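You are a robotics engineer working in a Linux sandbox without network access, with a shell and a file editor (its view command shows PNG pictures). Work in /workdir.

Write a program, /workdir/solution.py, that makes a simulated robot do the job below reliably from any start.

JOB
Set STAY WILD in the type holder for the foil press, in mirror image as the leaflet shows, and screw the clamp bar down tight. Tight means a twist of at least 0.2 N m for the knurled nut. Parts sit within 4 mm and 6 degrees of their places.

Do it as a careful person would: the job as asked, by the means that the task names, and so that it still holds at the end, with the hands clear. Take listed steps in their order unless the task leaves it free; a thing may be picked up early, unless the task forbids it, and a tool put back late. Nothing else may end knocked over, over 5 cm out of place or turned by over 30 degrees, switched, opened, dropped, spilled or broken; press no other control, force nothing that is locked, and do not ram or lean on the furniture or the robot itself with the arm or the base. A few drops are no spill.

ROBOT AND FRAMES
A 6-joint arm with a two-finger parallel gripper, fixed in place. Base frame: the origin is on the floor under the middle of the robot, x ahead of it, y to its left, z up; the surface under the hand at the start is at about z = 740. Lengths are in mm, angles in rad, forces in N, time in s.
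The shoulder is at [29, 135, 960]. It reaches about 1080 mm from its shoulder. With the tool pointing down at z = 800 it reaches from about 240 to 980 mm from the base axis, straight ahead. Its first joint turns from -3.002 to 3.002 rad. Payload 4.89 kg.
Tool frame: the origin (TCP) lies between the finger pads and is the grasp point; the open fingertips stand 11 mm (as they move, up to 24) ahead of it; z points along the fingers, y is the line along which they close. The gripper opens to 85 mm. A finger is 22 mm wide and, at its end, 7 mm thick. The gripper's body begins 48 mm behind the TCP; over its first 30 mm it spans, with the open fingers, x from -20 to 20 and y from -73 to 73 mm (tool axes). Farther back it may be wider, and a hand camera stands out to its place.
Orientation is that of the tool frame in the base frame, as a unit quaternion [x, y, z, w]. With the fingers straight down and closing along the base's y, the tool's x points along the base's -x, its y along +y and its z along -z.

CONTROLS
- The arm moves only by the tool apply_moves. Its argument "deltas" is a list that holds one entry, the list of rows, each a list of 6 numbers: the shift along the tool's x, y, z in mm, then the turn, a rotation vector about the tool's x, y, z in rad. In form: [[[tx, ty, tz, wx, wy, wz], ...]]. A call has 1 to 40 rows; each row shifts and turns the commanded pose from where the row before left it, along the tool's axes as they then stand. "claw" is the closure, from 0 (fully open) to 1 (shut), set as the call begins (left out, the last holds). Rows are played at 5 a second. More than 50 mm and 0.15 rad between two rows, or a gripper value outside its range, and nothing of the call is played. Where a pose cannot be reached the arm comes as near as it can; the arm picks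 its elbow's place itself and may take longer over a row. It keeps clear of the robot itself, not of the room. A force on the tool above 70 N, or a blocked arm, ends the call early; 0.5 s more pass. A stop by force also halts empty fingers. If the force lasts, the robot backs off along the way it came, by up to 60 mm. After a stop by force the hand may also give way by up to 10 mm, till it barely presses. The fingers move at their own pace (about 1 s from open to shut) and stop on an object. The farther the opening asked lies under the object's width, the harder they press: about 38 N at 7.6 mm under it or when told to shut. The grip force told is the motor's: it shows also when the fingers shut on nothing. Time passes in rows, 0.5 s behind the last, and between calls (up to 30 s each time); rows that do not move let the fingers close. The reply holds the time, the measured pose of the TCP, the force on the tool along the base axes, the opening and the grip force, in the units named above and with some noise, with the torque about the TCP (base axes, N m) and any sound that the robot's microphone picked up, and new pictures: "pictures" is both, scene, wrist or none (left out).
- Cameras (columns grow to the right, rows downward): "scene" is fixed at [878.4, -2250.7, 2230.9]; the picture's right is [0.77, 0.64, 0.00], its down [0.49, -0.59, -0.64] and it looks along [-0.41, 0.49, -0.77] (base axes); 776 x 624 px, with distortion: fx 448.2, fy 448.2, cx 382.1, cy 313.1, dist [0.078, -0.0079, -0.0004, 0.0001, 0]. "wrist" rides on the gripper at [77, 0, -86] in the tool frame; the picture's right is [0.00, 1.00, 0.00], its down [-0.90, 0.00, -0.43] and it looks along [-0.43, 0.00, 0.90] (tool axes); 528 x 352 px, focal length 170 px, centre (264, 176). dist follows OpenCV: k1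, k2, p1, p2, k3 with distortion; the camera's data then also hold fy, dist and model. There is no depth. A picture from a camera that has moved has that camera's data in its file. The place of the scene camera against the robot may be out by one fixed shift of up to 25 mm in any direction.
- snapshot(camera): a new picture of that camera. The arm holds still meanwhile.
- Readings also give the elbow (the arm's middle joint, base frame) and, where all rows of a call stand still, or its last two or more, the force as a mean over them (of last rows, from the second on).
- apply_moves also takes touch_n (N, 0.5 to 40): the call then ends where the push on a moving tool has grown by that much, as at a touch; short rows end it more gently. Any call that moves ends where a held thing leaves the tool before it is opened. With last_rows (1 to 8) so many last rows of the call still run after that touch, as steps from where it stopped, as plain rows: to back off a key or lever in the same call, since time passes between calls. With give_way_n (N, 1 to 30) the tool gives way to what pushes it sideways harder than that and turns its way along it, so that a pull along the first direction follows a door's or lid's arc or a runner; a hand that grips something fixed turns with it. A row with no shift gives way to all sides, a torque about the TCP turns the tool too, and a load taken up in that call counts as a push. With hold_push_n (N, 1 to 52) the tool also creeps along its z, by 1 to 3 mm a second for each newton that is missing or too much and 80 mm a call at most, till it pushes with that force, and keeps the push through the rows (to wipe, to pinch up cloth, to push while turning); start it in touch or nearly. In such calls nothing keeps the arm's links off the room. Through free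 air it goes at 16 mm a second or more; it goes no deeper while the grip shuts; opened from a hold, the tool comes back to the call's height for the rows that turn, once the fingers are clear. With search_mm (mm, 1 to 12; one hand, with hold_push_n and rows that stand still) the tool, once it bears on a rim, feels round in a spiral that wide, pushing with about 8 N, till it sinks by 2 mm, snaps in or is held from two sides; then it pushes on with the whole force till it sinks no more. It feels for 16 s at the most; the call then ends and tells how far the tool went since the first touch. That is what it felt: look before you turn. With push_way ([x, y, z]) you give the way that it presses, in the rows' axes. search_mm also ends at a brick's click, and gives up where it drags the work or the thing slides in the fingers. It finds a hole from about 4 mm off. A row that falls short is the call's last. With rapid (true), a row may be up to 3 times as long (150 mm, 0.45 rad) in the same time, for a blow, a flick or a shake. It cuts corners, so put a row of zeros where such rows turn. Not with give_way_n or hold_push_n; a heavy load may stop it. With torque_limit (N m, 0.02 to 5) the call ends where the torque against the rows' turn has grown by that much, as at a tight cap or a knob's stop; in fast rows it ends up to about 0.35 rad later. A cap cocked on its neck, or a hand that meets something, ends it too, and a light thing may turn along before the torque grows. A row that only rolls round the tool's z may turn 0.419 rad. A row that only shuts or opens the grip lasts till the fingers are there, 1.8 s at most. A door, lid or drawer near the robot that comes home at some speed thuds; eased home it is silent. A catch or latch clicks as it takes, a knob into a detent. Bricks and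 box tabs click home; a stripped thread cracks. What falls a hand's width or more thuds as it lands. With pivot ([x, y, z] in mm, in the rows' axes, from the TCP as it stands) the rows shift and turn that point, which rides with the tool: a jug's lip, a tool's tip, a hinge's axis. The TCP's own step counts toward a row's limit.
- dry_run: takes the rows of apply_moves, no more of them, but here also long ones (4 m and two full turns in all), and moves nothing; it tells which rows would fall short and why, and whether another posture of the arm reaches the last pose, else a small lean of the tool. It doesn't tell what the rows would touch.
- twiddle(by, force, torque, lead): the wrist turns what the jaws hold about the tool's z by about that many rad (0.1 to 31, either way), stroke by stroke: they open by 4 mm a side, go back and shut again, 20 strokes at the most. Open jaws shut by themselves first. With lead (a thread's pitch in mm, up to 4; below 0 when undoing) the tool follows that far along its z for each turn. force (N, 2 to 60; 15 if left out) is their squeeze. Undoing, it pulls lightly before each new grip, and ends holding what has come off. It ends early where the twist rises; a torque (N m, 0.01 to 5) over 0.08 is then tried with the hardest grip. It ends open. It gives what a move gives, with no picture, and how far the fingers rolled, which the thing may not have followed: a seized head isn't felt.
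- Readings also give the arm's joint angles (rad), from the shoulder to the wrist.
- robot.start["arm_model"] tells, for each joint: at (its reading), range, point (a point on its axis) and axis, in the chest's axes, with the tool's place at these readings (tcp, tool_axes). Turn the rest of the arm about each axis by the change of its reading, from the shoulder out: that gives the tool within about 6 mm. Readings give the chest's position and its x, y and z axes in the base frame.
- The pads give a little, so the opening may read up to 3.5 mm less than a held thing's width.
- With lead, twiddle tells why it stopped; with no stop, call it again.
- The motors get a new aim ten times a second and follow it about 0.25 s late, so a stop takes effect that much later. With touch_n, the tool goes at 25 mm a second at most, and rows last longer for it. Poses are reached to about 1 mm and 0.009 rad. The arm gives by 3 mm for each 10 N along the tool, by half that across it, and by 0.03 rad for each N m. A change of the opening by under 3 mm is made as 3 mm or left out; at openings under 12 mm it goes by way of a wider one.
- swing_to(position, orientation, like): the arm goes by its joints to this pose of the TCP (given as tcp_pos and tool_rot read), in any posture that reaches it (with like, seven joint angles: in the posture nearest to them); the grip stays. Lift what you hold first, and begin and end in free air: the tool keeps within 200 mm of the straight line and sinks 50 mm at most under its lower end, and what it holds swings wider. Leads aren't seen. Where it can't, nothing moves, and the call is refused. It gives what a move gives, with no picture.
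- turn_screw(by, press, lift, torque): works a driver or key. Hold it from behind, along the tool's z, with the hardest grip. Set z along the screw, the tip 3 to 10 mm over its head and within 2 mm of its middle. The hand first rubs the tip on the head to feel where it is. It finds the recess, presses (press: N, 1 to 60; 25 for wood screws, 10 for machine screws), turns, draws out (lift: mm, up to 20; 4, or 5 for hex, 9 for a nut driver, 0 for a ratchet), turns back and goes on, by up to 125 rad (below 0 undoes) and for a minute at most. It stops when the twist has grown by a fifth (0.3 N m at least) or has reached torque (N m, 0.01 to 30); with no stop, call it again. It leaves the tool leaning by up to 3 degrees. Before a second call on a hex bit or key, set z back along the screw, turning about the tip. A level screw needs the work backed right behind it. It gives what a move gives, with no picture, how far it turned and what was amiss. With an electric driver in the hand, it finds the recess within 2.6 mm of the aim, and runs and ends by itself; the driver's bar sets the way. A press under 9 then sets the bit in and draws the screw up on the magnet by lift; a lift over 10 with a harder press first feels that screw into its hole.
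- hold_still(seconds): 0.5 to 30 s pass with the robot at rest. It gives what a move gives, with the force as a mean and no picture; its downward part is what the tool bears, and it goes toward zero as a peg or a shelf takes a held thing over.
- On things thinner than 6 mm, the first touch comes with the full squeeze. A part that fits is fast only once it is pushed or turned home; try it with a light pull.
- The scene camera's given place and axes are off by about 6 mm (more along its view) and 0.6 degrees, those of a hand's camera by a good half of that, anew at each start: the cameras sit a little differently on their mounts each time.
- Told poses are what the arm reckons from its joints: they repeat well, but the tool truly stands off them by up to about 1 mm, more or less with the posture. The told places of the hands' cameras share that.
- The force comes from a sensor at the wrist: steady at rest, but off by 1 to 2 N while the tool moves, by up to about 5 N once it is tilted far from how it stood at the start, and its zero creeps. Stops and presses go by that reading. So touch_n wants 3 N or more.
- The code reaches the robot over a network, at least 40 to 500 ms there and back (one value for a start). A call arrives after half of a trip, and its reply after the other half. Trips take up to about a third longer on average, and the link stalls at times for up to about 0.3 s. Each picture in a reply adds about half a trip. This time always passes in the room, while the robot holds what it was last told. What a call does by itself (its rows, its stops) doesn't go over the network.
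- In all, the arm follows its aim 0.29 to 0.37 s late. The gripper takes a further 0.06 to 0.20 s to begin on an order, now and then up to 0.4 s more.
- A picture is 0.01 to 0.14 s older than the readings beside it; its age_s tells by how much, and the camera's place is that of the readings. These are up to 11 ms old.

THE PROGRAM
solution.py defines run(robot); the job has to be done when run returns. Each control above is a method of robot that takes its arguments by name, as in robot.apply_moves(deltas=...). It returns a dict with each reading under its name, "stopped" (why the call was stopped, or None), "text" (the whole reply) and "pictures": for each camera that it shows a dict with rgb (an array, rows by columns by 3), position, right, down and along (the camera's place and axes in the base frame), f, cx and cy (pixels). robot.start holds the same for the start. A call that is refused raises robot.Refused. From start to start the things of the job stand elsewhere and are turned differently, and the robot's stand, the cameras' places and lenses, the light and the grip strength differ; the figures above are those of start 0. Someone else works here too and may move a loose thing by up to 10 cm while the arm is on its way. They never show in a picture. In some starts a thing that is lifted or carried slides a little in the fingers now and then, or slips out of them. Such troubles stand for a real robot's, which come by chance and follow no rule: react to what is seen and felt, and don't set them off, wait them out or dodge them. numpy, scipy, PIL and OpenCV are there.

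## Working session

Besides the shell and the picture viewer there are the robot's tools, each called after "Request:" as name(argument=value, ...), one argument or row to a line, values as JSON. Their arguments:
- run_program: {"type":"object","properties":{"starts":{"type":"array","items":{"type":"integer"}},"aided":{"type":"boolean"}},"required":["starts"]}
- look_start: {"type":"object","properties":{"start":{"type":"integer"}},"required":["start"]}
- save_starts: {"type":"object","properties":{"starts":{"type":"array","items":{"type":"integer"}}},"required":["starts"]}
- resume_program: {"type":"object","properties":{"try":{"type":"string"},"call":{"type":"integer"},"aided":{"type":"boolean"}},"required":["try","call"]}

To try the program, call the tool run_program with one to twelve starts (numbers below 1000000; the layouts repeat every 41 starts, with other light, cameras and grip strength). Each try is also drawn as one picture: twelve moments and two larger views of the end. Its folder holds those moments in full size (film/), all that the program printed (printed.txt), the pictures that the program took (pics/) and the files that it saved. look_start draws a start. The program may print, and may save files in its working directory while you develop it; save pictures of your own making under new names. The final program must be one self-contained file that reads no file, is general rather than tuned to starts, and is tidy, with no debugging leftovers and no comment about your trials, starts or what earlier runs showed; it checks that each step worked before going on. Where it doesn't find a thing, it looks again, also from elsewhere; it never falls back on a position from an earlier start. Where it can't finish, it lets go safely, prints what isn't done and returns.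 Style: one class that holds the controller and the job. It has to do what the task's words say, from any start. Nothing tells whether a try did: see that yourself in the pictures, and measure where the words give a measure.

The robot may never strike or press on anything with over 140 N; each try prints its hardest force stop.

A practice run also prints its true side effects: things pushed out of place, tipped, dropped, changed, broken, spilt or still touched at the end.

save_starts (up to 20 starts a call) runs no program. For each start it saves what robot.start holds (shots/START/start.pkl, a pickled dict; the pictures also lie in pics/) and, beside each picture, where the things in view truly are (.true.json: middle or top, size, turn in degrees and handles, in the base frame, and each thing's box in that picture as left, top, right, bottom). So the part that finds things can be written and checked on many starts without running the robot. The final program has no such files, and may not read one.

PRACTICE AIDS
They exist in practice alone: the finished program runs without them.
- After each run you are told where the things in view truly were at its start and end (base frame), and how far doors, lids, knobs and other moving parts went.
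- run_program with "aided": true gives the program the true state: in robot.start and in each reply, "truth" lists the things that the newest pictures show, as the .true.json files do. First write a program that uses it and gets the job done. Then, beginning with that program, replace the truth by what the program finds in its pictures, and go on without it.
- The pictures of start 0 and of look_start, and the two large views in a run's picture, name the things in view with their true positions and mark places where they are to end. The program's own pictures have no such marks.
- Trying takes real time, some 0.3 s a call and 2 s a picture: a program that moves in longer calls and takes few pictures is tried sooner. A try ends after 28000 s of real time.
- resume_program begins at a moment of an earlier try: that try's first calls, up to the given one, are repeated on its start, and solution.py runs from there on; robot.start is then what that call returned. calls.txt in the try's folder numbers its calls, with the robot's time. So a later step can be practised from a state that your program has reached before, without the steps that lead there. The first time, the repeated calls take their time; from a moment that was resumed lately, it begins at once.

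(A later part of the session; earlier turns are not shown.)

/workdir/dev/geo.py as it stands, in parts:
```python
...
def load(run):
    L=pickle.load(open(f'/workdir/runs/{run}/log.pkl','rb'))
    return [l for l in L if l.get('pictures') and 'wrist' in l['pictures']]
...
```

View /workdir/dev/m.png

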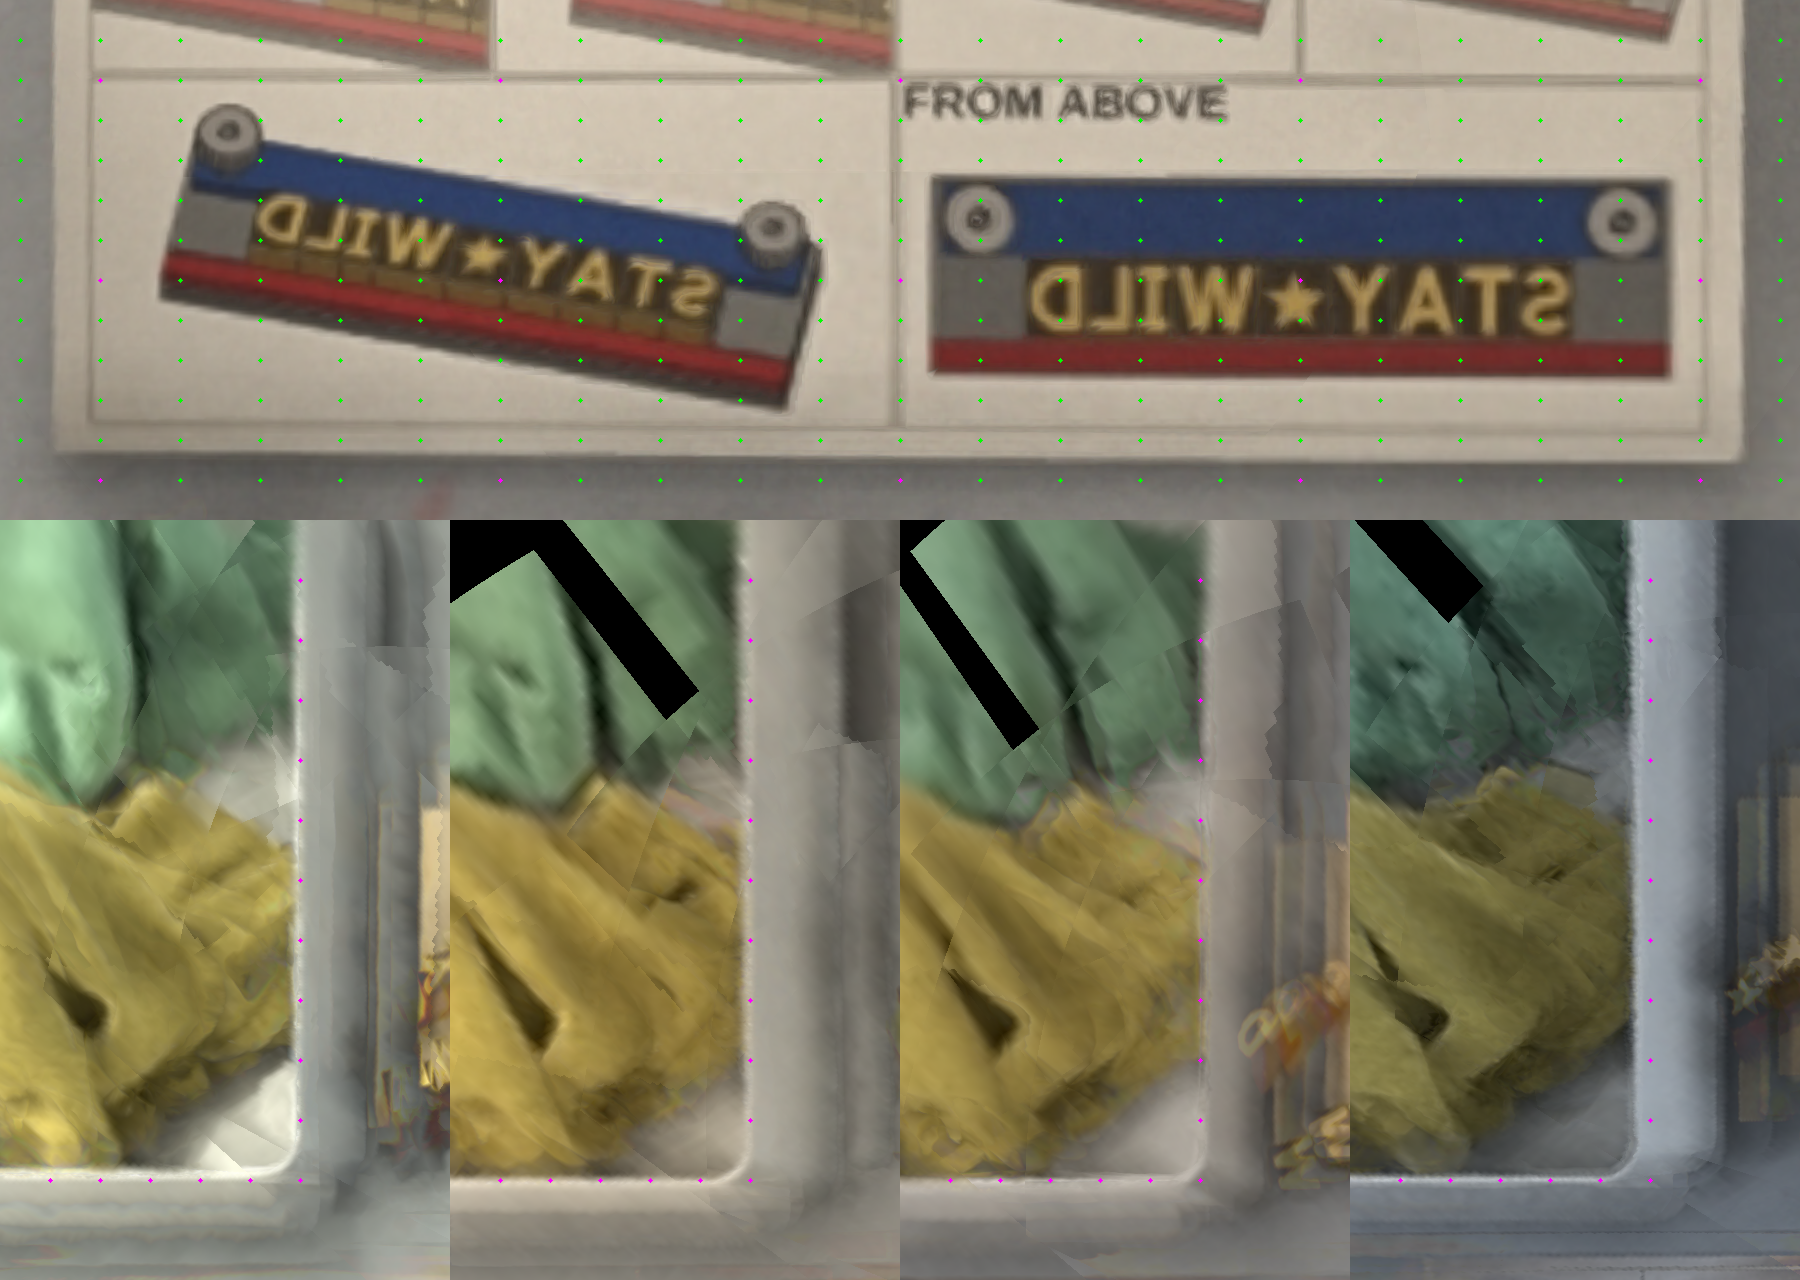

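```bash
cd /workdir && ls -la . dev && cat dev/lib.py dev/hand.py
```

```text
.:
total 36
drwxr-xr-x  7 agent agent 4096 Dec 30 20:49 .
drwxr-xr-x 22 root  root  4096 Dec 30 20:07 ..
drwxr-xr-x  2 agent agent 4096 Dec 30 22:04 dev
drwxr-xr-x  2 agent agent 4096 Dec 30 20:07 pics
drwxr-xr-x 12 agent agent 4096 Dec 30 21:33 runs
drwxr-xr-x 32 agent agent 4096 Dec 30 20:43 shots
-rw-r--r--  1 agent agent 3278 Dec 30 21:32 solution.py
drwxr-xr-x  3 agent agent 4096 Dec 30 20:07 start0

dev:
total 38768
drwxr-xr-x 2 agent agent    4096 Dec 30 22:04 .
drwxr-xr-x 7 agent agent    4096 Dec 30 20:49 ..
-rw-r--r-- 1 agent agent 1673871 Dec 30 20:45 a.png
-rw-r--r-- 1 agent agent 1951890 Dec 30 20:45 b.png
-rw-r--r-- 1 agent agent    1832 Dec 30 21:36 blk19.pkl
-rw-r--r-- 1 agent agent     792 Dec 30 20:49 geo.py
-rw-r--r-- 1 agent agent    1407 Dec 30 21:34 hand.py
-rw-r--r-- 1 agent agent     280 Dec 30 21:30 he19.npy
-rw-r--r-- 1 agent agent 1992548 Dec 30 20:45 l0.png
-rw-r--r-- 1 agent agent 1958331 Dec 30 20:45 l1.png
-rw-r--r-- 1 agent agent 2005750 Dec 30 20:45 l10.png
-rw-r--r-- 1 agent agent 1947542 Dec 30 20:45 l11.png
-rw-r--r-- 1 agent agent 1992810 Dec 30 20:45 l2.png
-rw-r--r-- 1 agent agent 2006502 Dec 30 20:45 l3.png
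-rw-r--r-- 1 agent agent 2026609 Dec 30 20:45 l4.png
-rw-r--r-- 1 agent agent 2044474 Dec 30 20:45 l5.png
-rw-r--r-- 1 agent agent 1985615 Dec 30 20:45 l6.png
-rw-r--r-- 1 agent agent 2037897 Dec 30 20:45 l7.png
-rw-r--r-- 1 agent agent 1995630 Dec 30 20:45 l8.png
-rw-r--r-- 1 agent agent 1909208 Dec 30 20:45 l9.png
-rw-r--r-- 1 agent agent    2642 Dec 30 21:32 lib.py
-rw-r--r-- 1 agent agent 2164728 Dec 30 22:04 m.png
-rw-r--r-- 1 agent agent 2752508 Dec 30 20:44 m0.png
-rw-r--r-- 1 agent agent 2085235 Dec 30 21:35 m1.png
-rw-r--r-- 1 agent agent 2262077 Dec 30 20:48 m2.png
-rw-r--r-- 1 agent agent    3006 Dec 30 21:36 m_block.py
-rw-r--r-- 1 agent agent    2359 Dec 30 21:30 m_holder.py
-rw-r--r-- 1 agent agent    1707 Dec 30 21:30 met.py
-rw-r--r-- 1 agent agent 2810886 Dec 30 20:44 ms.png
-rw-r--r-- 1 agent agent    1247 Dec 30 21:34 t1.py
-rw-r--r-- 1 agent agent    1294 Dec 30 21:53 t2.py
-rw-r--r-- 1 agent agent    1872 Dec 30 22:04 t3.py
import numpy as np, pickle, cv2
from scipy.spatial.transform import Rotation as Rot
UP=np.array([0,0,1.])
def pose(R=None,p=(0,0,0)):
    T=np.eye(4); T[:3,3]=p
    if R is not None: T[:3,:3]=R
    return T
def turn(*v): return Rot.from_rotvec(v).as_matrix()
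def inv(T): return pose(T[:3,:3].T,-T[:3,:3].T@T[:3,3])
def unit(v): return v/np.linalg.norm(v,axis=-1,keepdims=True)
def wrap(a): return (a+np.pi)%(2*np.pi)-np.pi
def heading(a): return np.array([np.cos(a),np.sin(a),0])
_a=unit(np.array([-0.432,0,0.9018])); _r=np.array([0,1.,0])
CAM=pose(np.stack([_r,np.cross(_a,_r),_a],1),(77.2,0,-86.2))
def down(yaw):
    x=heading(yaw); return np.stack([x,np.cross(-UP,x),-UP],1)
BASE=np.array([60,0,960.])
def joints(T):
    z=T[:3,2]; w=T[:3,3]-242*z-BASE
    q1=np.arctan2(w[1],w[0])-np.arcsin(134/np.hypot(*w[:2]))
    lat=heading(q1+np.pi/2); link=unit(np.cross(z,lat)); w1=w-100*link
    D=np.hypot(w1@heading(q1),w1[2])
    q7=np.arctan2(np.cross(-link,T[:3,0])@z,-link@T[:3,0])
    return q1,817-D,q7
class Arm:
    def __init__(s,robot):
        s.r=robot; s.log=[]; s.take(robot.start)
    def take(s,l,tag=''):
        s.last=l; l=dict(l); l['tag']=tag
        if l.get('pictures'): l['pictures']={k:v for k,v in l['pictures'].items() if k=='wrist'}
        s.log.append(l)
        s.T=pose(Rot.from_quat(l['tool_rot']).as_matrix(),l['tcp_pos'])
    def path(s,A,B,step,ease):
        a1,_,a7=joints(A); b1,_,b7=joints(B)
        spin=b7-a7-(b1-a1)
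        rest=Rot.from_matrix(B[:3,:3]@(A[:3,:3]@turn(0,0,spin)).T).as_rotvec()
        d=np.linalg.norm(B[:3,3]-A[:3,3])
        n=max(d/step,(abs(spin)+np.linalg.norm(rest))/0.14,1e-3)
        k=int(np.ceil(n)); f=list(np.arange(1,k+1)/k)
        if ease: f=f[:-1]+[1-e/k for e in ease]+[1]
        return [pose(turn(*(rest*t))@A[:3,:3]@turn(0,0,spin*t),A[:3,3]+t*(B[:3,3]-A[:3,3])) for t in f]
    def go(s,T,step=45,ease=(),still=0,tag='',**kw):
        P=[s.T]+s.path(s.T,T,step,ease); rows=[]
        for a,b in zip(P,P[1:]):
            D=inv(a)@b; rows.append([*map(float,D[:3,3]),*map(float,Rot.from_matrix(D[:3,:3]).as_rotvec())])
        rows+=[[0.]*6]*still
        while len(rows)>40:
            s.r.apply_moves(deltas=[rows[:40]],**{a:b for a,b in kw.items() if a!='pictures'}); rows=rows[40:]
        s.take(s.r.apply_moves(deltas=[rows],**kw),tag)
        E=inv(T)@s.T
        print(tag,'go',np.round(T[:3,3],1),'err',np.round(E[:3,3],2),'rot',np.round(Rot.from_matrix(E[:3,:3]).as_rotvec(),4),'F',s.last['wrist_force'],'w',s.last['grip_width'],'t',s.last['t'],s.last['stopped'])
        return s.last
    def save(s):
        pickle.dump(s.log,open('log.pkl','wb'))
from lib import *
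def tip_ahead(w): return 24-57.15+np.sqrt(57.15**2-(w/2-6.2)**2)
def hand_solids(w):
    h,t,k=w/2,tip_ahead(w),w/85
    def prism(half,pts): return np.array([(x,y,z) for x in (-half,half) for y,z in pts],float)
    one=[prism(11,[(h,t),(h+7,t),(h+7,t-38),(h,t-38)]),
         prism(8,[(h+7,t-3),(h+12,t-5),(h+14,t-38),(h+7,t-38)]),
         prism(14,[(h+1,t-38),(h+22,t-35),(h+29,t-42),(h+29,t-50),(h+1,t-50)]),
         prism(20,[(h+1,t-44),(h+28,t-46),(63+8*k,-62-20*k),(55,-88),(8,-88),(4,-60)])]
    return one+[s*[1,-1,1] for s in one]+[prism(20,[(-25,-47),(25,-47),(42,-85),(-42,-85)])]
def hand_mask(w,shape=(352,528),f=169.7):
    m=np.zeros(shape,np.uint8)
    for s in hand_solids(w):
        q=(s-CAM[:3,3])@CAM[:3,:3]; q[:,2]=np.maximum(q[:,2],8)
        uv=q[:,:2]/q[:,2:]*f+[263.5,175.5]
        cv2.fillConvexPoly(m,cv2.convexHull(uv.astype(np.int32)),1)
    return m
if __name__=='__main__':
    import geo
    L=[l for l in geo.load('006_start8')][8:]
    out=[]
    for l in (L[0],L[3],L[5],L[7]):
        im=(255*(l['pictures']['wrist']['rgb']/255.)**.6).astype(np.uint8); m=hand_mask(l['grip_width'])
        im=cv2.resize(im,None,fx=1.7,fy=1.7); m=cv2.resize(m,None,fx=1.7,fy=1.7)
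        im[cv2.morphologyEx(m,cv2.MORPH_GRADIENT,np.ones((2,2)))>0]=(0,255,0); out.append(im[220:])
    cv2.imwrite('m.png',np.vstack([np.hstack(out[:2]),np.hstack(out[2:])])[:,:,::-1])
```

```bash
cd /workdir && cat dev/geo.py dev/met.py dev/m_holder.py dev/m_block.py dev/t1.py; cat solution.py
```

```text
import numpy as np, cv2, pickle
from scipy.spatial.transform import Rotation as Rot
def load(run):
    L=pickle.load(open(f'/workdir/runs/{run}/log.pkl','rb'))
    return [l for l in L if l.get('pictures') and 'wrist' in l['pictures']]
def cam(l):
    p=l['pictures']['wrist']
    R=np.stack([p['right'],p['down'],p['along']],1); u,_,v=np.linalg.svd(R)
    return u@v,np.array(p['position']),p['f'],p['cx'],p['cy']
def proj(c,X,off=-0.5):
    R,t,f,cx,cy=c; q=(X-t)@R
    return np.stack([f*q[...,0]/q[...,2]+cx+off,f*q[...,1]/q[...,2]+cy+off],-1)
def ortho(img,c,o,ex,ey,xr,yr,s):
    xs=np.arange(xr[0],xr[1],1/s); ys=np.arange(yr[1],yr[0],-1/s)
    X=o+xs[None,:,None]*ex+ys[:,None,None]*ey
    uv=proj(c,X).astype(np.float32)
    return cv2.remap(img,uv[...,0],uv[...,1],cv2.INTER_CUBIC)
from geo import *
from scipy.optimize import least_squares
from scipy.ndimage import map_coordinates
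import itertools
def box_edges(b):
    lo=np.array(b[0::2],float); hi=np.array(b[1::2],float); out=[]
    for a in range(3):
        i,j=[k for k in range(3) if k!=a]
        for si,sj in itertools.product((0,1),(0,1)):
            p=lo.copy(); q=lo.copy(); q[a]=hi[a]
            p[i]=q[i]=(lo,hi)[si][i]; p[j]=q[j]=(lo,hi)[sj][j]
            out.append((p,q))
    return out
def blocked(X,C,boxes,eps=0.15):
    d=C-X; hit=np.zeros(len(X),bool)
    for b in boxes:
        lo=np.array(b[0::2])+eps; hi=np.array(b[1::2])-eps
        with np.errstate(all='ignore'):
            t0=(lo-X)/d; t1=(hi-X)/d
        a=np.minimum(t0,t1).max(1); bb=np.maximum(t0,t1).min(1)
        hit|=(a<bb)&(bb>0)
    return hit
def search(img,uv,n,r,mode='step'):
    s=np.arange(-r-1.5,r+1.51,0.25); t=np.stack([-n[:,1],n[:,0]],1)
    P=0
    for k in (-1.5,-0.5,0.5,1.5):
        q=uv[:,None]+s[None,:,None]*n[:,None]+k*t[:,None]
        P=P+np.stack([map_coordinates(img[...,c],[q[...,1],q[...,0]],order=1,mode='nearest') for c in range(img.shape[2])],-1)/4
    if mode=='step': G=np.linalg.norm(P[:,9:-3]-P[:,3:-9],axis=-1)
    else: G=np.abs((2*P[:,6:-6]-P[:,:-12]-P[:,12:]).mean(-1))
    ss=s[6:-6]; k=np.clip(np.argmax(G*np.exp(-(ss/r)**2*0.5),1),1,len(ss)-2); i=np.arange(len(k))
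    for _ in range(3): k=np.clip(k+(G[i,k+1]>G[i,k])-(G[i,k-1]>G[i,k])*1,1,len(ss)-2)
    a,b,c=G[i,k-1],G[i,k],G[i,k+1]
    off=ss[k]+0.25*np.clip(0.5*(a-c)/(a-2*b+c-1e-9),-1,1)
    return off,b*((k>1)&(k<len(ss)-2))
def corr(c,d):
    R,t,f,cx,cy=c
    return (R@Rot.from_rotvec(d[3:6]/100).as_matrix(),t+R@d[:3],f*(1+d[6]/100),cx,cy)
from met import *
L=load('005_start19')[:13]
names=['yf','yr','zr','xp','yb','zt','zb','X']
def boxes(g):
    yf,yr,zr,xp,yb,zt,zb,X=g
    return [(-X,X,yf,yr,zb,zr),(-X,-xp,yr,yb,zb,zt),(xp,X,yr,yb,zb,zt),(-X,X,yb,35,zb,zt),(-X,X,-35,35,0,zb)]
def pose(p): return Rot.from_rotvec([0,0,p[3]/100]).as_matrix(),np.array([547,487,740.])+p[:3]
x=np.r_[np.zeros(7),0,0,0,np.radians(-34)*100, -34,-23,16,96.5,14,18,10,130]
def samples(g):
    X=[];T=[];B=[]
    for bi,(b,b0) in enumerate(zip(boxes(g),boxes(G0))):
        for (p,q),(p0,q0) in zip(box_edges(b),box_edges(b0)):
            n=max(1,int(np.linalg.norm(q0-p0)/4))
            for s in (np.arange(n)+.5)/n: X.append(p+s*(q-p));T.append((q0-p0)/np.linalg.norm(q0-p0));B.append(bi)
    return np.array(X),np.array(T),np.array(B)
G0=x[11:].copy()
for it,r in enumerate((9,7,5,3,2,2,1.5,1.5)):
    X,T,B=samples(x[11:]); R,t=pose(x[7:11]); obs=[]
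    for l in L:
        c=corr(cam(l),x[:7]); img=l['pictures']['wrist']['rgb'].astype(np.float32)
        C=(c[1]-t)@R
        W=X@R.T+t; uv=proj(c,W); tg=proj(c,W+T@R.T*.1)-uv; tg/=np.linalg.norm(tg,axis=1)[:,None]; n=np.stack([tg[:,1],-tg[:,0]],1)
        ok=~blocked(X,C,boxes(x[11:]))&(uv[:,0]>8)&(uv[:,0]<520)&(uv[:,1]>8)&(uv[:,1]<195)&((W-c[1])@c[0][:,2]>20)
        red=(img[...,0]-(img[...,1]+img[...,2])/2)[...,None]
        off,g=search(red,uv,n,r)
        if it>2:
            o2,g2=search(img,uv,n,r); o3,g3=search(img,uv,n,r,'ridge')
            o2=np.where(g3*1.732>g2*1.3,o3,o2)
            g=np.where(B==0,g*(g>40),g2*(g2>12)); off=np.where(B==0,off,o2)
        else: g=g*(B==0)*(g>40)
        ok&=g>0
        obs.append((l,np.where(ok)[0],(uv+off[:,None]*n)[ok],n[ok]))
    def res(x):
        X,_,_=samples(x[11:]); R,t=pose(x[7:11]); W=X@R.T+t
        rr=[((proj(corr(cam(l),x[:7]),W[i])-m)*n).sum(1) for l,i,m,n in obs]
        return np.concatenate(rr+[x[:7]*[.05,.05,.05,.3,.3,.3,3],(x[11:]-G0)*(0.1 if it>2 else 30),x[9:10]*.3])
    s=least_squares(res,x,loss='cauchy',f_scale=max(0.3,r/5),max_nfev=15); x=s.x
    print(r,len(s.fun),np.median(abs(s.fun)).round(3),x[:7].round(2),x[7:11].round(2),dict(zip(names,x[11:].round(2).tolist())))
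X,_,_=samples(x[11:]); R,t=pose(x[7:11]); W=X@R.T+t
for l,i,m,n in obs:
    e=((proj(corr(cam(l),x[:7]),W[i])-m)*n).sum(1); print(len(e),np.median(abs(e)).round(2),end=' | ')
np.save('he19.npy',x)
from met import *
L=load('005_start19'); he=np.load('he19.npy')[:7]
# shift the camera along the tool z so that the table comes out at 740
he[:3]+=4.8*np.array([0,-0.432,0.9018]); he[6]=0
T=[t for t in L[0]['truth'] if 'block' in t['name']] 
T={t['name']:t for l in L for t in l['truth'] if 'block' in t['name']}
order=['letter s','letter t','letter a','letter y','star','letter w','letter i','letter l','letter d']
T=[T[n+' type block'] for n in order]
def boxes(w,g):
    d,hd,ht,hb=g
    return [(-w/2,w/2,-d/2,hd-d/2,0,hb),(-w/2,w/2,hd-d/2,d/2,0,ht)]
def samp(w,g):
    d,hd,ht,hb=g
    pr=np.array([(-d/2,0),(d/2,0),(d/2,ht),(hd-d/2,ht),(hd-d/2,hb),(-d/2,hb)]); E=[];N=[]
    for i in range(6):
        a,b=pr[i],pr[(i+1)%6]
        for s in (-1,1): E.append(([s*w/2,*a],[s*w/2,*b])); N.append([12,3,3,4,9,7][i])
        E.append(([-w/2,*a],[w/2,*a])); N.append(6)
    X=[];D=[]
    for (a,b),n in zip(E,N):
        a=np.array(a);b=np.array(b)
        for s in (np.arange(n)+1)/(n+1): X.append(a+s*(b-a)); D.append((b-a)/np.linalg.norm(b-a))
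    return np.array(X),np.array(D)
x=np.r_[36,28,8,21,np.concatenate([[t['size'][0],*t['centre'][:2],t['foot_top_z'][0],np.radians(t['yaw'])*20] for t in T])]
x0=x.copy()
def blk(x,i):
    w,px,py,pz,a=x[4+5*i:9+5*i]; return w,Rot.from_rotvec([0,0,a/20]).as_matrix(),np.array([px,py,pz])
for r in (3,2.5,2,1.5,1.2,1.2):
    obs=[]
    for i in range(9):
        w,R,t=blk(x,i); X,D=samp(w,x[:4]); W=X@R.T+t
        for l in L:
            c=corr(cam(l),he); u=proj(c,t)
            if np.linalg.norm(t-c[1])>220 or not(20<u[0]<508 and 20<u[1]<190) or (t-c[1])@c[0][:,2]<40: continue
            img=l['pictures']['wrist']['rgb'].astype(np.float32)
            uv=proj(c,W); tg=proj(c,W+D@R.T*.1)-uv; tg/=np.linalg.norm(tg,axis=1)[:,None]; n=np.stack([tg[:,1],-tg[:,0]],1)
            off,g=search(img,uv,n,r); ok=~blocked(X,(c[1]-t)@R,boxes(w,x[:4]),0.02)&(g>25)
            obs.append((i,c,np.where(ok)[0],(uv+off[:,None]*n)[ok],n[ok]))
    def res(x):
        W=[]
        for i in range(9):
            w,R,t=blk(x,i); W.append(samp(w,x[:4])[0]@R.T+t)
        return np.concatenate([((proj(c,W[i][k])-m)*n).sum(1) for i,c,k,m,n in obs]+[(x-x0)*.1,(x-x0)[7::5]*2])
    s=least_squares(res,x,loss='cauchy',f_scale=0.4,max_nfev=8); x=s.x
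    print(len(s.fun),np.median(abs(s.fun)).round(2),x[:4].round(2))
print(np.c_[x[4::5],(x-x0)[5::5],(x-x0)[6::5],(x-x0)[7::5],np.degrees((x-x0)[8::5]/20)].round(2),x[4::5].sum())
out=[];keep=[]
for i in range(9):
    w,R,t=blk(x,i); l=L[13+2*i]; c=corr(cam(l),he)
    im=ortho(l['pictures']['wrist']['rgb'],c,t+[0,0,23],R[:,0],R[:,1],(-17,17),(-20,12),16); keep.append((w,R,t))
    im=np.clip(im*1.4,0,255).astype(np.uint8)
    for k in range(-15,16,5):
        for j in range(-20,11,5): cv2.circle(im,((k+17)*16,(12-j)*16),2,(0,255,255) if k or j else (255,0,0),-1)
    out.append(im)
cv2.imwrite('m.png',np.vstack([np.hstack(out[i*3:i*3+3]) for i in range(3)])[:,:,::-1])
pickle.dump((he,keep),open('blk19.pkl','wb'))
from geo import *; from hand import hand_mask
import warnings; warnings.simplefilter('ignore')
rows=[]
for s in (1,6,11):
    L=[l for l in load(f'007_start{s}') if l['tag']]
    ex=np.array([-.7071,.7071,0])*-1; ey=np.array([.7071,.7071,0]); st=[]
    for l in L:
        im=l['pictures']['wrist']['rgb'].astype(np.float32)
        ok=1-cv2.dilate(hand_mask(85),np.ones((25,25)))
        c=cam(l); o=np.array([500,570,760.])
        xs=np.arange(-650,600,1/.72); ys=np.arange(400,-250,-1/.72)
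        X=o+xs[None,:,None]*ex+ys[:,None,None]*ey; q=(X-c[1])
        uv=proj(c,X).astype(np.float32)
        a=cv2.remap(np.dstack([im,ok]),uv[...,0],uv[...,1],cv2.INTER_LINEAR)
        good=(a[...,3]>.99)&(q@c[0][:,2]>10)&(np.hypot(q[...,0],q[...,1])<1.5*-q[...,2])
        st.append(np.where(good[...,None],a[...,:3],np.nan))
    st=np.array(st); med=np.nanmedian(st,0)
    wb=np.nanmedian(np.log(med[200:330,350:560]+4).reshape(-1,3),0); print(np.exp(wb))
    y=np.log(st+4)-wb; y=y[...,:2].mean(-1)-y[...,2]
    b=np.nanquantile(y,0.3,axis=0)
    rows.append(np.hstack([np.nan_to_num(med).astype(np.uint8)[...,::-1],cv2.applyColorMap(np.clip(np.nan_to_num(b)*170,0,255).astype(np.uint8),cv2.COLORMAP_TURBO)]))
cv2.imwrite('m1.png',np.vstack(rows))
import numpy as np, pickle, cv2
from scipy.spatial.transform import Rotation as Rot
UP=np.array([0,0,1.])
def pose(R=None,p=(0,0,0)):
    T=np.eye(4); T[:3,3]=p
    if R is not None: T[:3,:3]=R
    return T
def turn(*v): return Rot.from_rotvec(v).as_matrix()
def inv(T): return pose(T[:3,:3].T,-T[:3,:3].T@T[:3,3])
def unit(v): return v/np.linalg.norm(v,axis=-1,keepdims=True)
def wrap(a): return (a+np.pi)%(2*np.pi)-np.pi
def heading(a): return np.array([np.cos(a),np.sin(a),0])
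_a=unit(np.array([-0.432,0,0.9018])); _r=np.array([0,1.,0])
CAM=pose(np.stack([_r,np.cross(_a,_r),_a],1),(77.2,0,-86.2))
def down(yaw):
    x=heading(yaw); return np.stack([x,np.cross(-UP,x),-UP],1)
BASE=np.array([60,0,960.])
def joints(T):
    z=T[:3,2]; w=T[:3,3]-242*z-BASE
    q1=np.arctan2(w[1],w[0])-np.arcsin(134/np.hypot(*w[:2]))
    lat=heading(q1+np.pi/2); link=unit(np.cross(z,lat)); w1=w-100*link
    D=np.hypot(w1@heading(q1),w1[2])
    q7=np.arctan2(np.cross(-link,T[:3,0])@z,-link@T[:3,0])
    return q1,817-D,q7
class Arm:
    def __init__(s,robot):
        s.r=robot; s.log=[]; s.take(robot.start)
    def take(s,l,tag=''):
        s.last=l; l=dict(l); l['tag']=tag
        if l.get('pictures'): l['pictures']={k:v for k,v in l['pictures'].items() if k=='wrist'}
        s.log.append(l)
        s.T=pose(Rot.from_quat(l['tool_rot']).as_matrix(),l['tcp_pos'])
    def path(s,A,B,step,ease):
        a1,_,a7=joints(A); b1,_,b7=joints(B)
        spin=b7-a7-(b1-a1)
        rest=Rot.from_matrix(B[:3,:3]@(A[:3,:3]@turn(0,0,spin)).T).as_rotvec()
        d=np.linalg.norm(B[:3,3]-A[:3,3])
        n=max(d/step,(abs(spin)+np.linalg.norm(rest))/0.14,1e-3)
        k=int(np.ceil(n)); f=list(np.arange(1,k+1)/k)
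        if ease: f=f[:-1]+[1-e/k for e in ease]+[1]
        return [pose(turn(*(rest*t))@A[:3,:3]@turn(0,0,spin*t),A[:3,3]+t*(B[:3,3]-A[:3,3])) for t in f]
    def go(s,T,step=45,ease=(),still=0,tag='',**kw):
        P=[s.T]+s.path(s.T,T,step,ease); rows=[]
        for a,b in zip(P,P[1:]):
            D=inv(a)@b; rows.append([*map(float,D[:3,3]),*map(float,Rot.from_matrix(D[:3,:3]).as_rotvec())])
        rows+=[[0.]*6]*still
        while len(rows)>40:
            s.r.apply_moves(deltas=[rows[:40]],**{a:b for a,b in kw.items() if a!='pictures'}); rows=rows[40:]
        s.take(s.r.apply_moves(deltas=[rows],**kw),tag)
        E=inv(T)@s.T
        print(tag,'go',np.round(T[:3,3],1),'err',np.round(E[:3,3],2),'rot',np.round(Rot.from_matrix(E[:3,:3]).as_rotvec(),4),'F',s.last['wrist_force'],'w',s.last['grip_width'],'t',s.last['t'],s.last['stopped'])
        return s.last
    def save(s):
        pickle.dump(s.log,open('log.pkl','wb'))
def run(robot):
    A=Arm(robot)
    H=[t for t in robot.start['truth'] if t['name']=='type holder']
    h=np.arctan2(H[0]['centre'][1],H[0]['centre'][0]-60) if H else 0.87
    def view(a,r,z,tilt,tag):
        R=down(a+np.pi)@turn(0,-tilt,0)
        c=BASE*[1,1,0]+r*heading(a)+z*UP
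        A.go(pose(R,c-R@CAM[:3,3]),ease=(.4,.15,.04),still=1,pictures='wrist',tag=tag)
    T=A.T.copy(); T[2,3]=max(T[2,3],1060); A.go(T)
    sg=1 if joints(A.T)[0]<0.7 else -1
    for d in (-40,-20,0,20,40): view(h+np.radians(d)*sg,540,1160,0.25,'high')
    for d in (42,28,14,0,-14,-28,-42): view(h+np.radians(d)*sg,660,1020,0.25,'low')
    A.save()
```

View /workdir/start0/pics/000_scene.png

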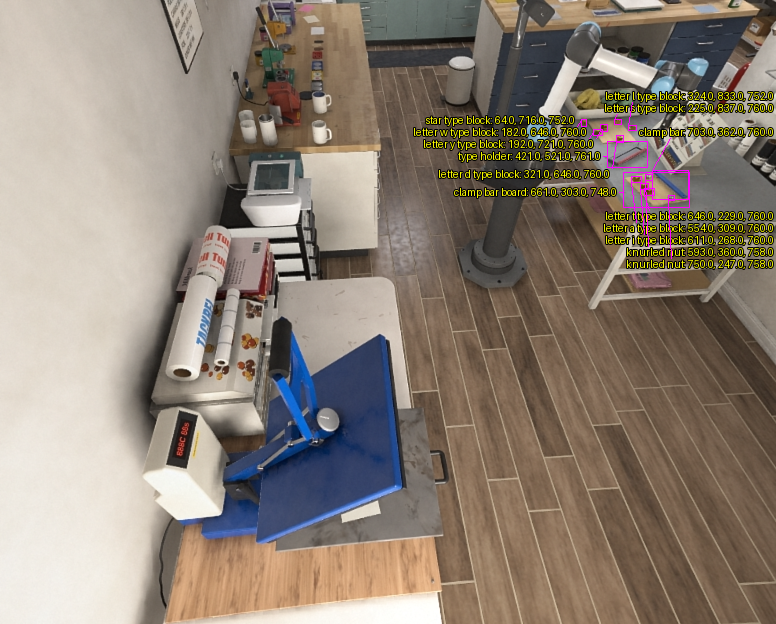

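```bash
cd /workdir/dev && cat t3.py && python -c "
from geo import *
L=[l for l in load('007_start1') if l['tag']]
ims=[l['pictures']['wrist']['rgb'] for l in L]
cv2.imwrite('m.png',np.vstack([np.hstack(ims[i*3:i*3+3]) for i in range(4)])[:,:,::-1])
for t in L[2]['truth']: print(t)
"
```

```text
from geo import *; from hand import hand_mask
import warnings; warnings.simplefilter('ignore')
ok=1-cv2.dilate(hand_mask(85),np.ones((15,15)))
def stack(L,o,ex,ey,xr,yr,s,lim=1.7):
    st=[]
    for l in L:
        im=l['pictures']['wrist']['rgb'].astype(np.float32); c=cam(l)
        xs=np.arange(*xr,1/s); ys=np.arange(yr[1],yr[0],-1/s)
        X=o+xs[None,:,None]*ex+ys[:,None,None]*ey; q=(X-c[1]); uv=proj(c,X).astype(np.float32)
        a=cv2.remap(np.dstack([im,ok]),uv[...,0],uv[...,1],cv2.INTER_LINEAR)
        good=(a[...,3]>.99)&(q@c[0][:,2]>10)&(np.linalg.norm(q,axis=-1)<2*abs(q@np.cross(ex,ey)))
        st.append(np.where(good[...,None],a[...,:3],np.nan))
    return np.array(st)
L=load('004_start13')
f=np.array([.7071,.7071,0]); ex=np.array([.7071,-.7071,0]); z=np.array([0,0,1.])
best=[]
for lean in np.radians(np.arange(24,40,2)):
  for d in range(-110,-80,3):
    st=stack(L,np.array([701,701,740.])+d*f,ex,f*np.sin(lean)+z*np.cos(lean),(-200,200),(10,280),.4)
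    best.append((np.nanmean(np.nanstd(st.mean(-1),0)),np.degrees(lean),d))
print(sorted(best)[:3]); _,lean,d=min(best); lean=np.radians(lean)
a=np.nan_to_num(np.nanmedian(stack(L,np.array([701,701,740.])+d*f,ex,f*np.sin(lean)+z*np.cos(lean),(-225,225),(-10,120),4),0)).astype(np.uint8)
for k in range(-220,221,20):
    for j in range(0,120,10): cv2.circle(a,((k+225)*4,(120-j)*4),2,(0,255,0) if k%100 or j%50 else (255,0,255),-1)
out=[]
for s,c in ((1,(182,1023)),(3,(111,1094)),(6,(217,1059)),(11,(40,1023))):
    L=load(f'007_start{s}')
    st=stack(L,np.array([*c,800.]),ex,f,(-25,200),(-280,100),2); m=np.nan_to_num(np.nanmedian(st,0)).astype(np.uint8)
    for y in range(-230,100,30): cv2.circle(m,(300,(100-y)*2),2,(255,0,255),-1)
    for x in range(0,126,25): cv2.circle(m,((x+25)*2,660),2,(255,0,255),-1)
    out.append(m)
cv2.imwrite('m.png',np.vstack([a,np.hstack(out)])[:,:,::-1])
{'name': 'type holder', 'centre': [544.0, 544.0, 761.0], 'size': [260.0, 70.0, 43.0], 'yaw': -124.0, 'tilt': 0, 'foot_top_z': [740.0, 783.0]}
{'name': 'letter s type block', 'centre': [453.0, 857.0, 752.0], 'size': [19.0, 36.0, 23.0], 'yaw': -122.0, 'tilt': 0, 'foot_top_z': [740.0, 763.0]}
{'name': 'letter t type block', 'centre': [784.0, 226.0, 760.0], 'size': [20.0, 36.0, 23.0], 'yaw': -139.0, 'tilt': 0, 'foot_top_z': [748.0, 771.0]}
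{'name': 'letter a type block', 'centre': [703.0, 415.0, 760.0], 'size': [23.0, 36.0, 23.0], 'yaw': -32.0, 'tilt': 0, 'foot_top_z': [748.0, 771.0]}
{'name': 'letter y type block', 'centre': [253.0, 817.0, 760.0], 'size': [22.0, 36.0, 23.0], 'yaw': 69.0, 'tilt': 0, 'foot_top_z': [748.0, 771.0]}
{'name': 'star type block', 'centre': [316.0, 773.0, 760.0], 'size': [25.0, 36.0, 23.0], 'yaw': 140.0, 'tilt': 0, 'foot_top_z': [748.0, 771.0]}
{'name': 'letter w type block', 'centre': [195.0, 776.0, 760.0], 'size': [30.0, 36.0, 23.0], 'yaw': 147.0, 'tilt': 0, 'foot_top_z': [748.0, 771.0]}
{'name': 'letter i type block', 'centre': [724.0, 295.0, 760.0], 'size': [13.0, 36.0, 23.0], 'yaw': -117.0, 'tilt': 0, 'foot_top_z': [748.0, 771.0]}
{'name': 'letter l type block', 'centre': [507.0, 737.0, 756.0], 'size': [17.0, 36.0, 23.0], 'yaw': 100.0, 'tilt': 20, 'foot_top_z': [739.0, 773.0]}
{'name': 'letter d type block', 'centre': [302.0, 647.0, 758.0], 'size': [21.0, 36.0, 23.0], 'yaw': -27.0, 'tilt': 21, 'foot_top_z': [739.0, 776.0]}
{'name': 'clamp bar', 'centre': [815.0, 371.0, 760.0], 'size': [252.0, 25.0, 8.0], 'yaw': -57.0, 'tilt': 0, 'foot_top_z': [756.0, 764.0]}
{'name': 'knurled nut', 'centre': [730.0, 381.0, 758.0], 'size': [25.0, 25.0, 21.0], 'yaw': -57.0, 'tilt': 0, 'foot_top_z': [748.0, 769.0]}
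{'name': 'knurled nut', 'centre': [818.0, 247.0, 758.0], 'size': [25.0, 25.0, 21.0], 'yaw': -57.0, 'tilt': 0, 'foot_top_z': [748.0, 769.0]}
{'name': 'foil type leaflet', 'centre': [717.0, 725.0, 873.0], 'size': [420.0, 193.0, 265.0], 'yaw': -45.0, 'tilt': 0, 'foot_top_z': [740.0, 1005.0]}
```

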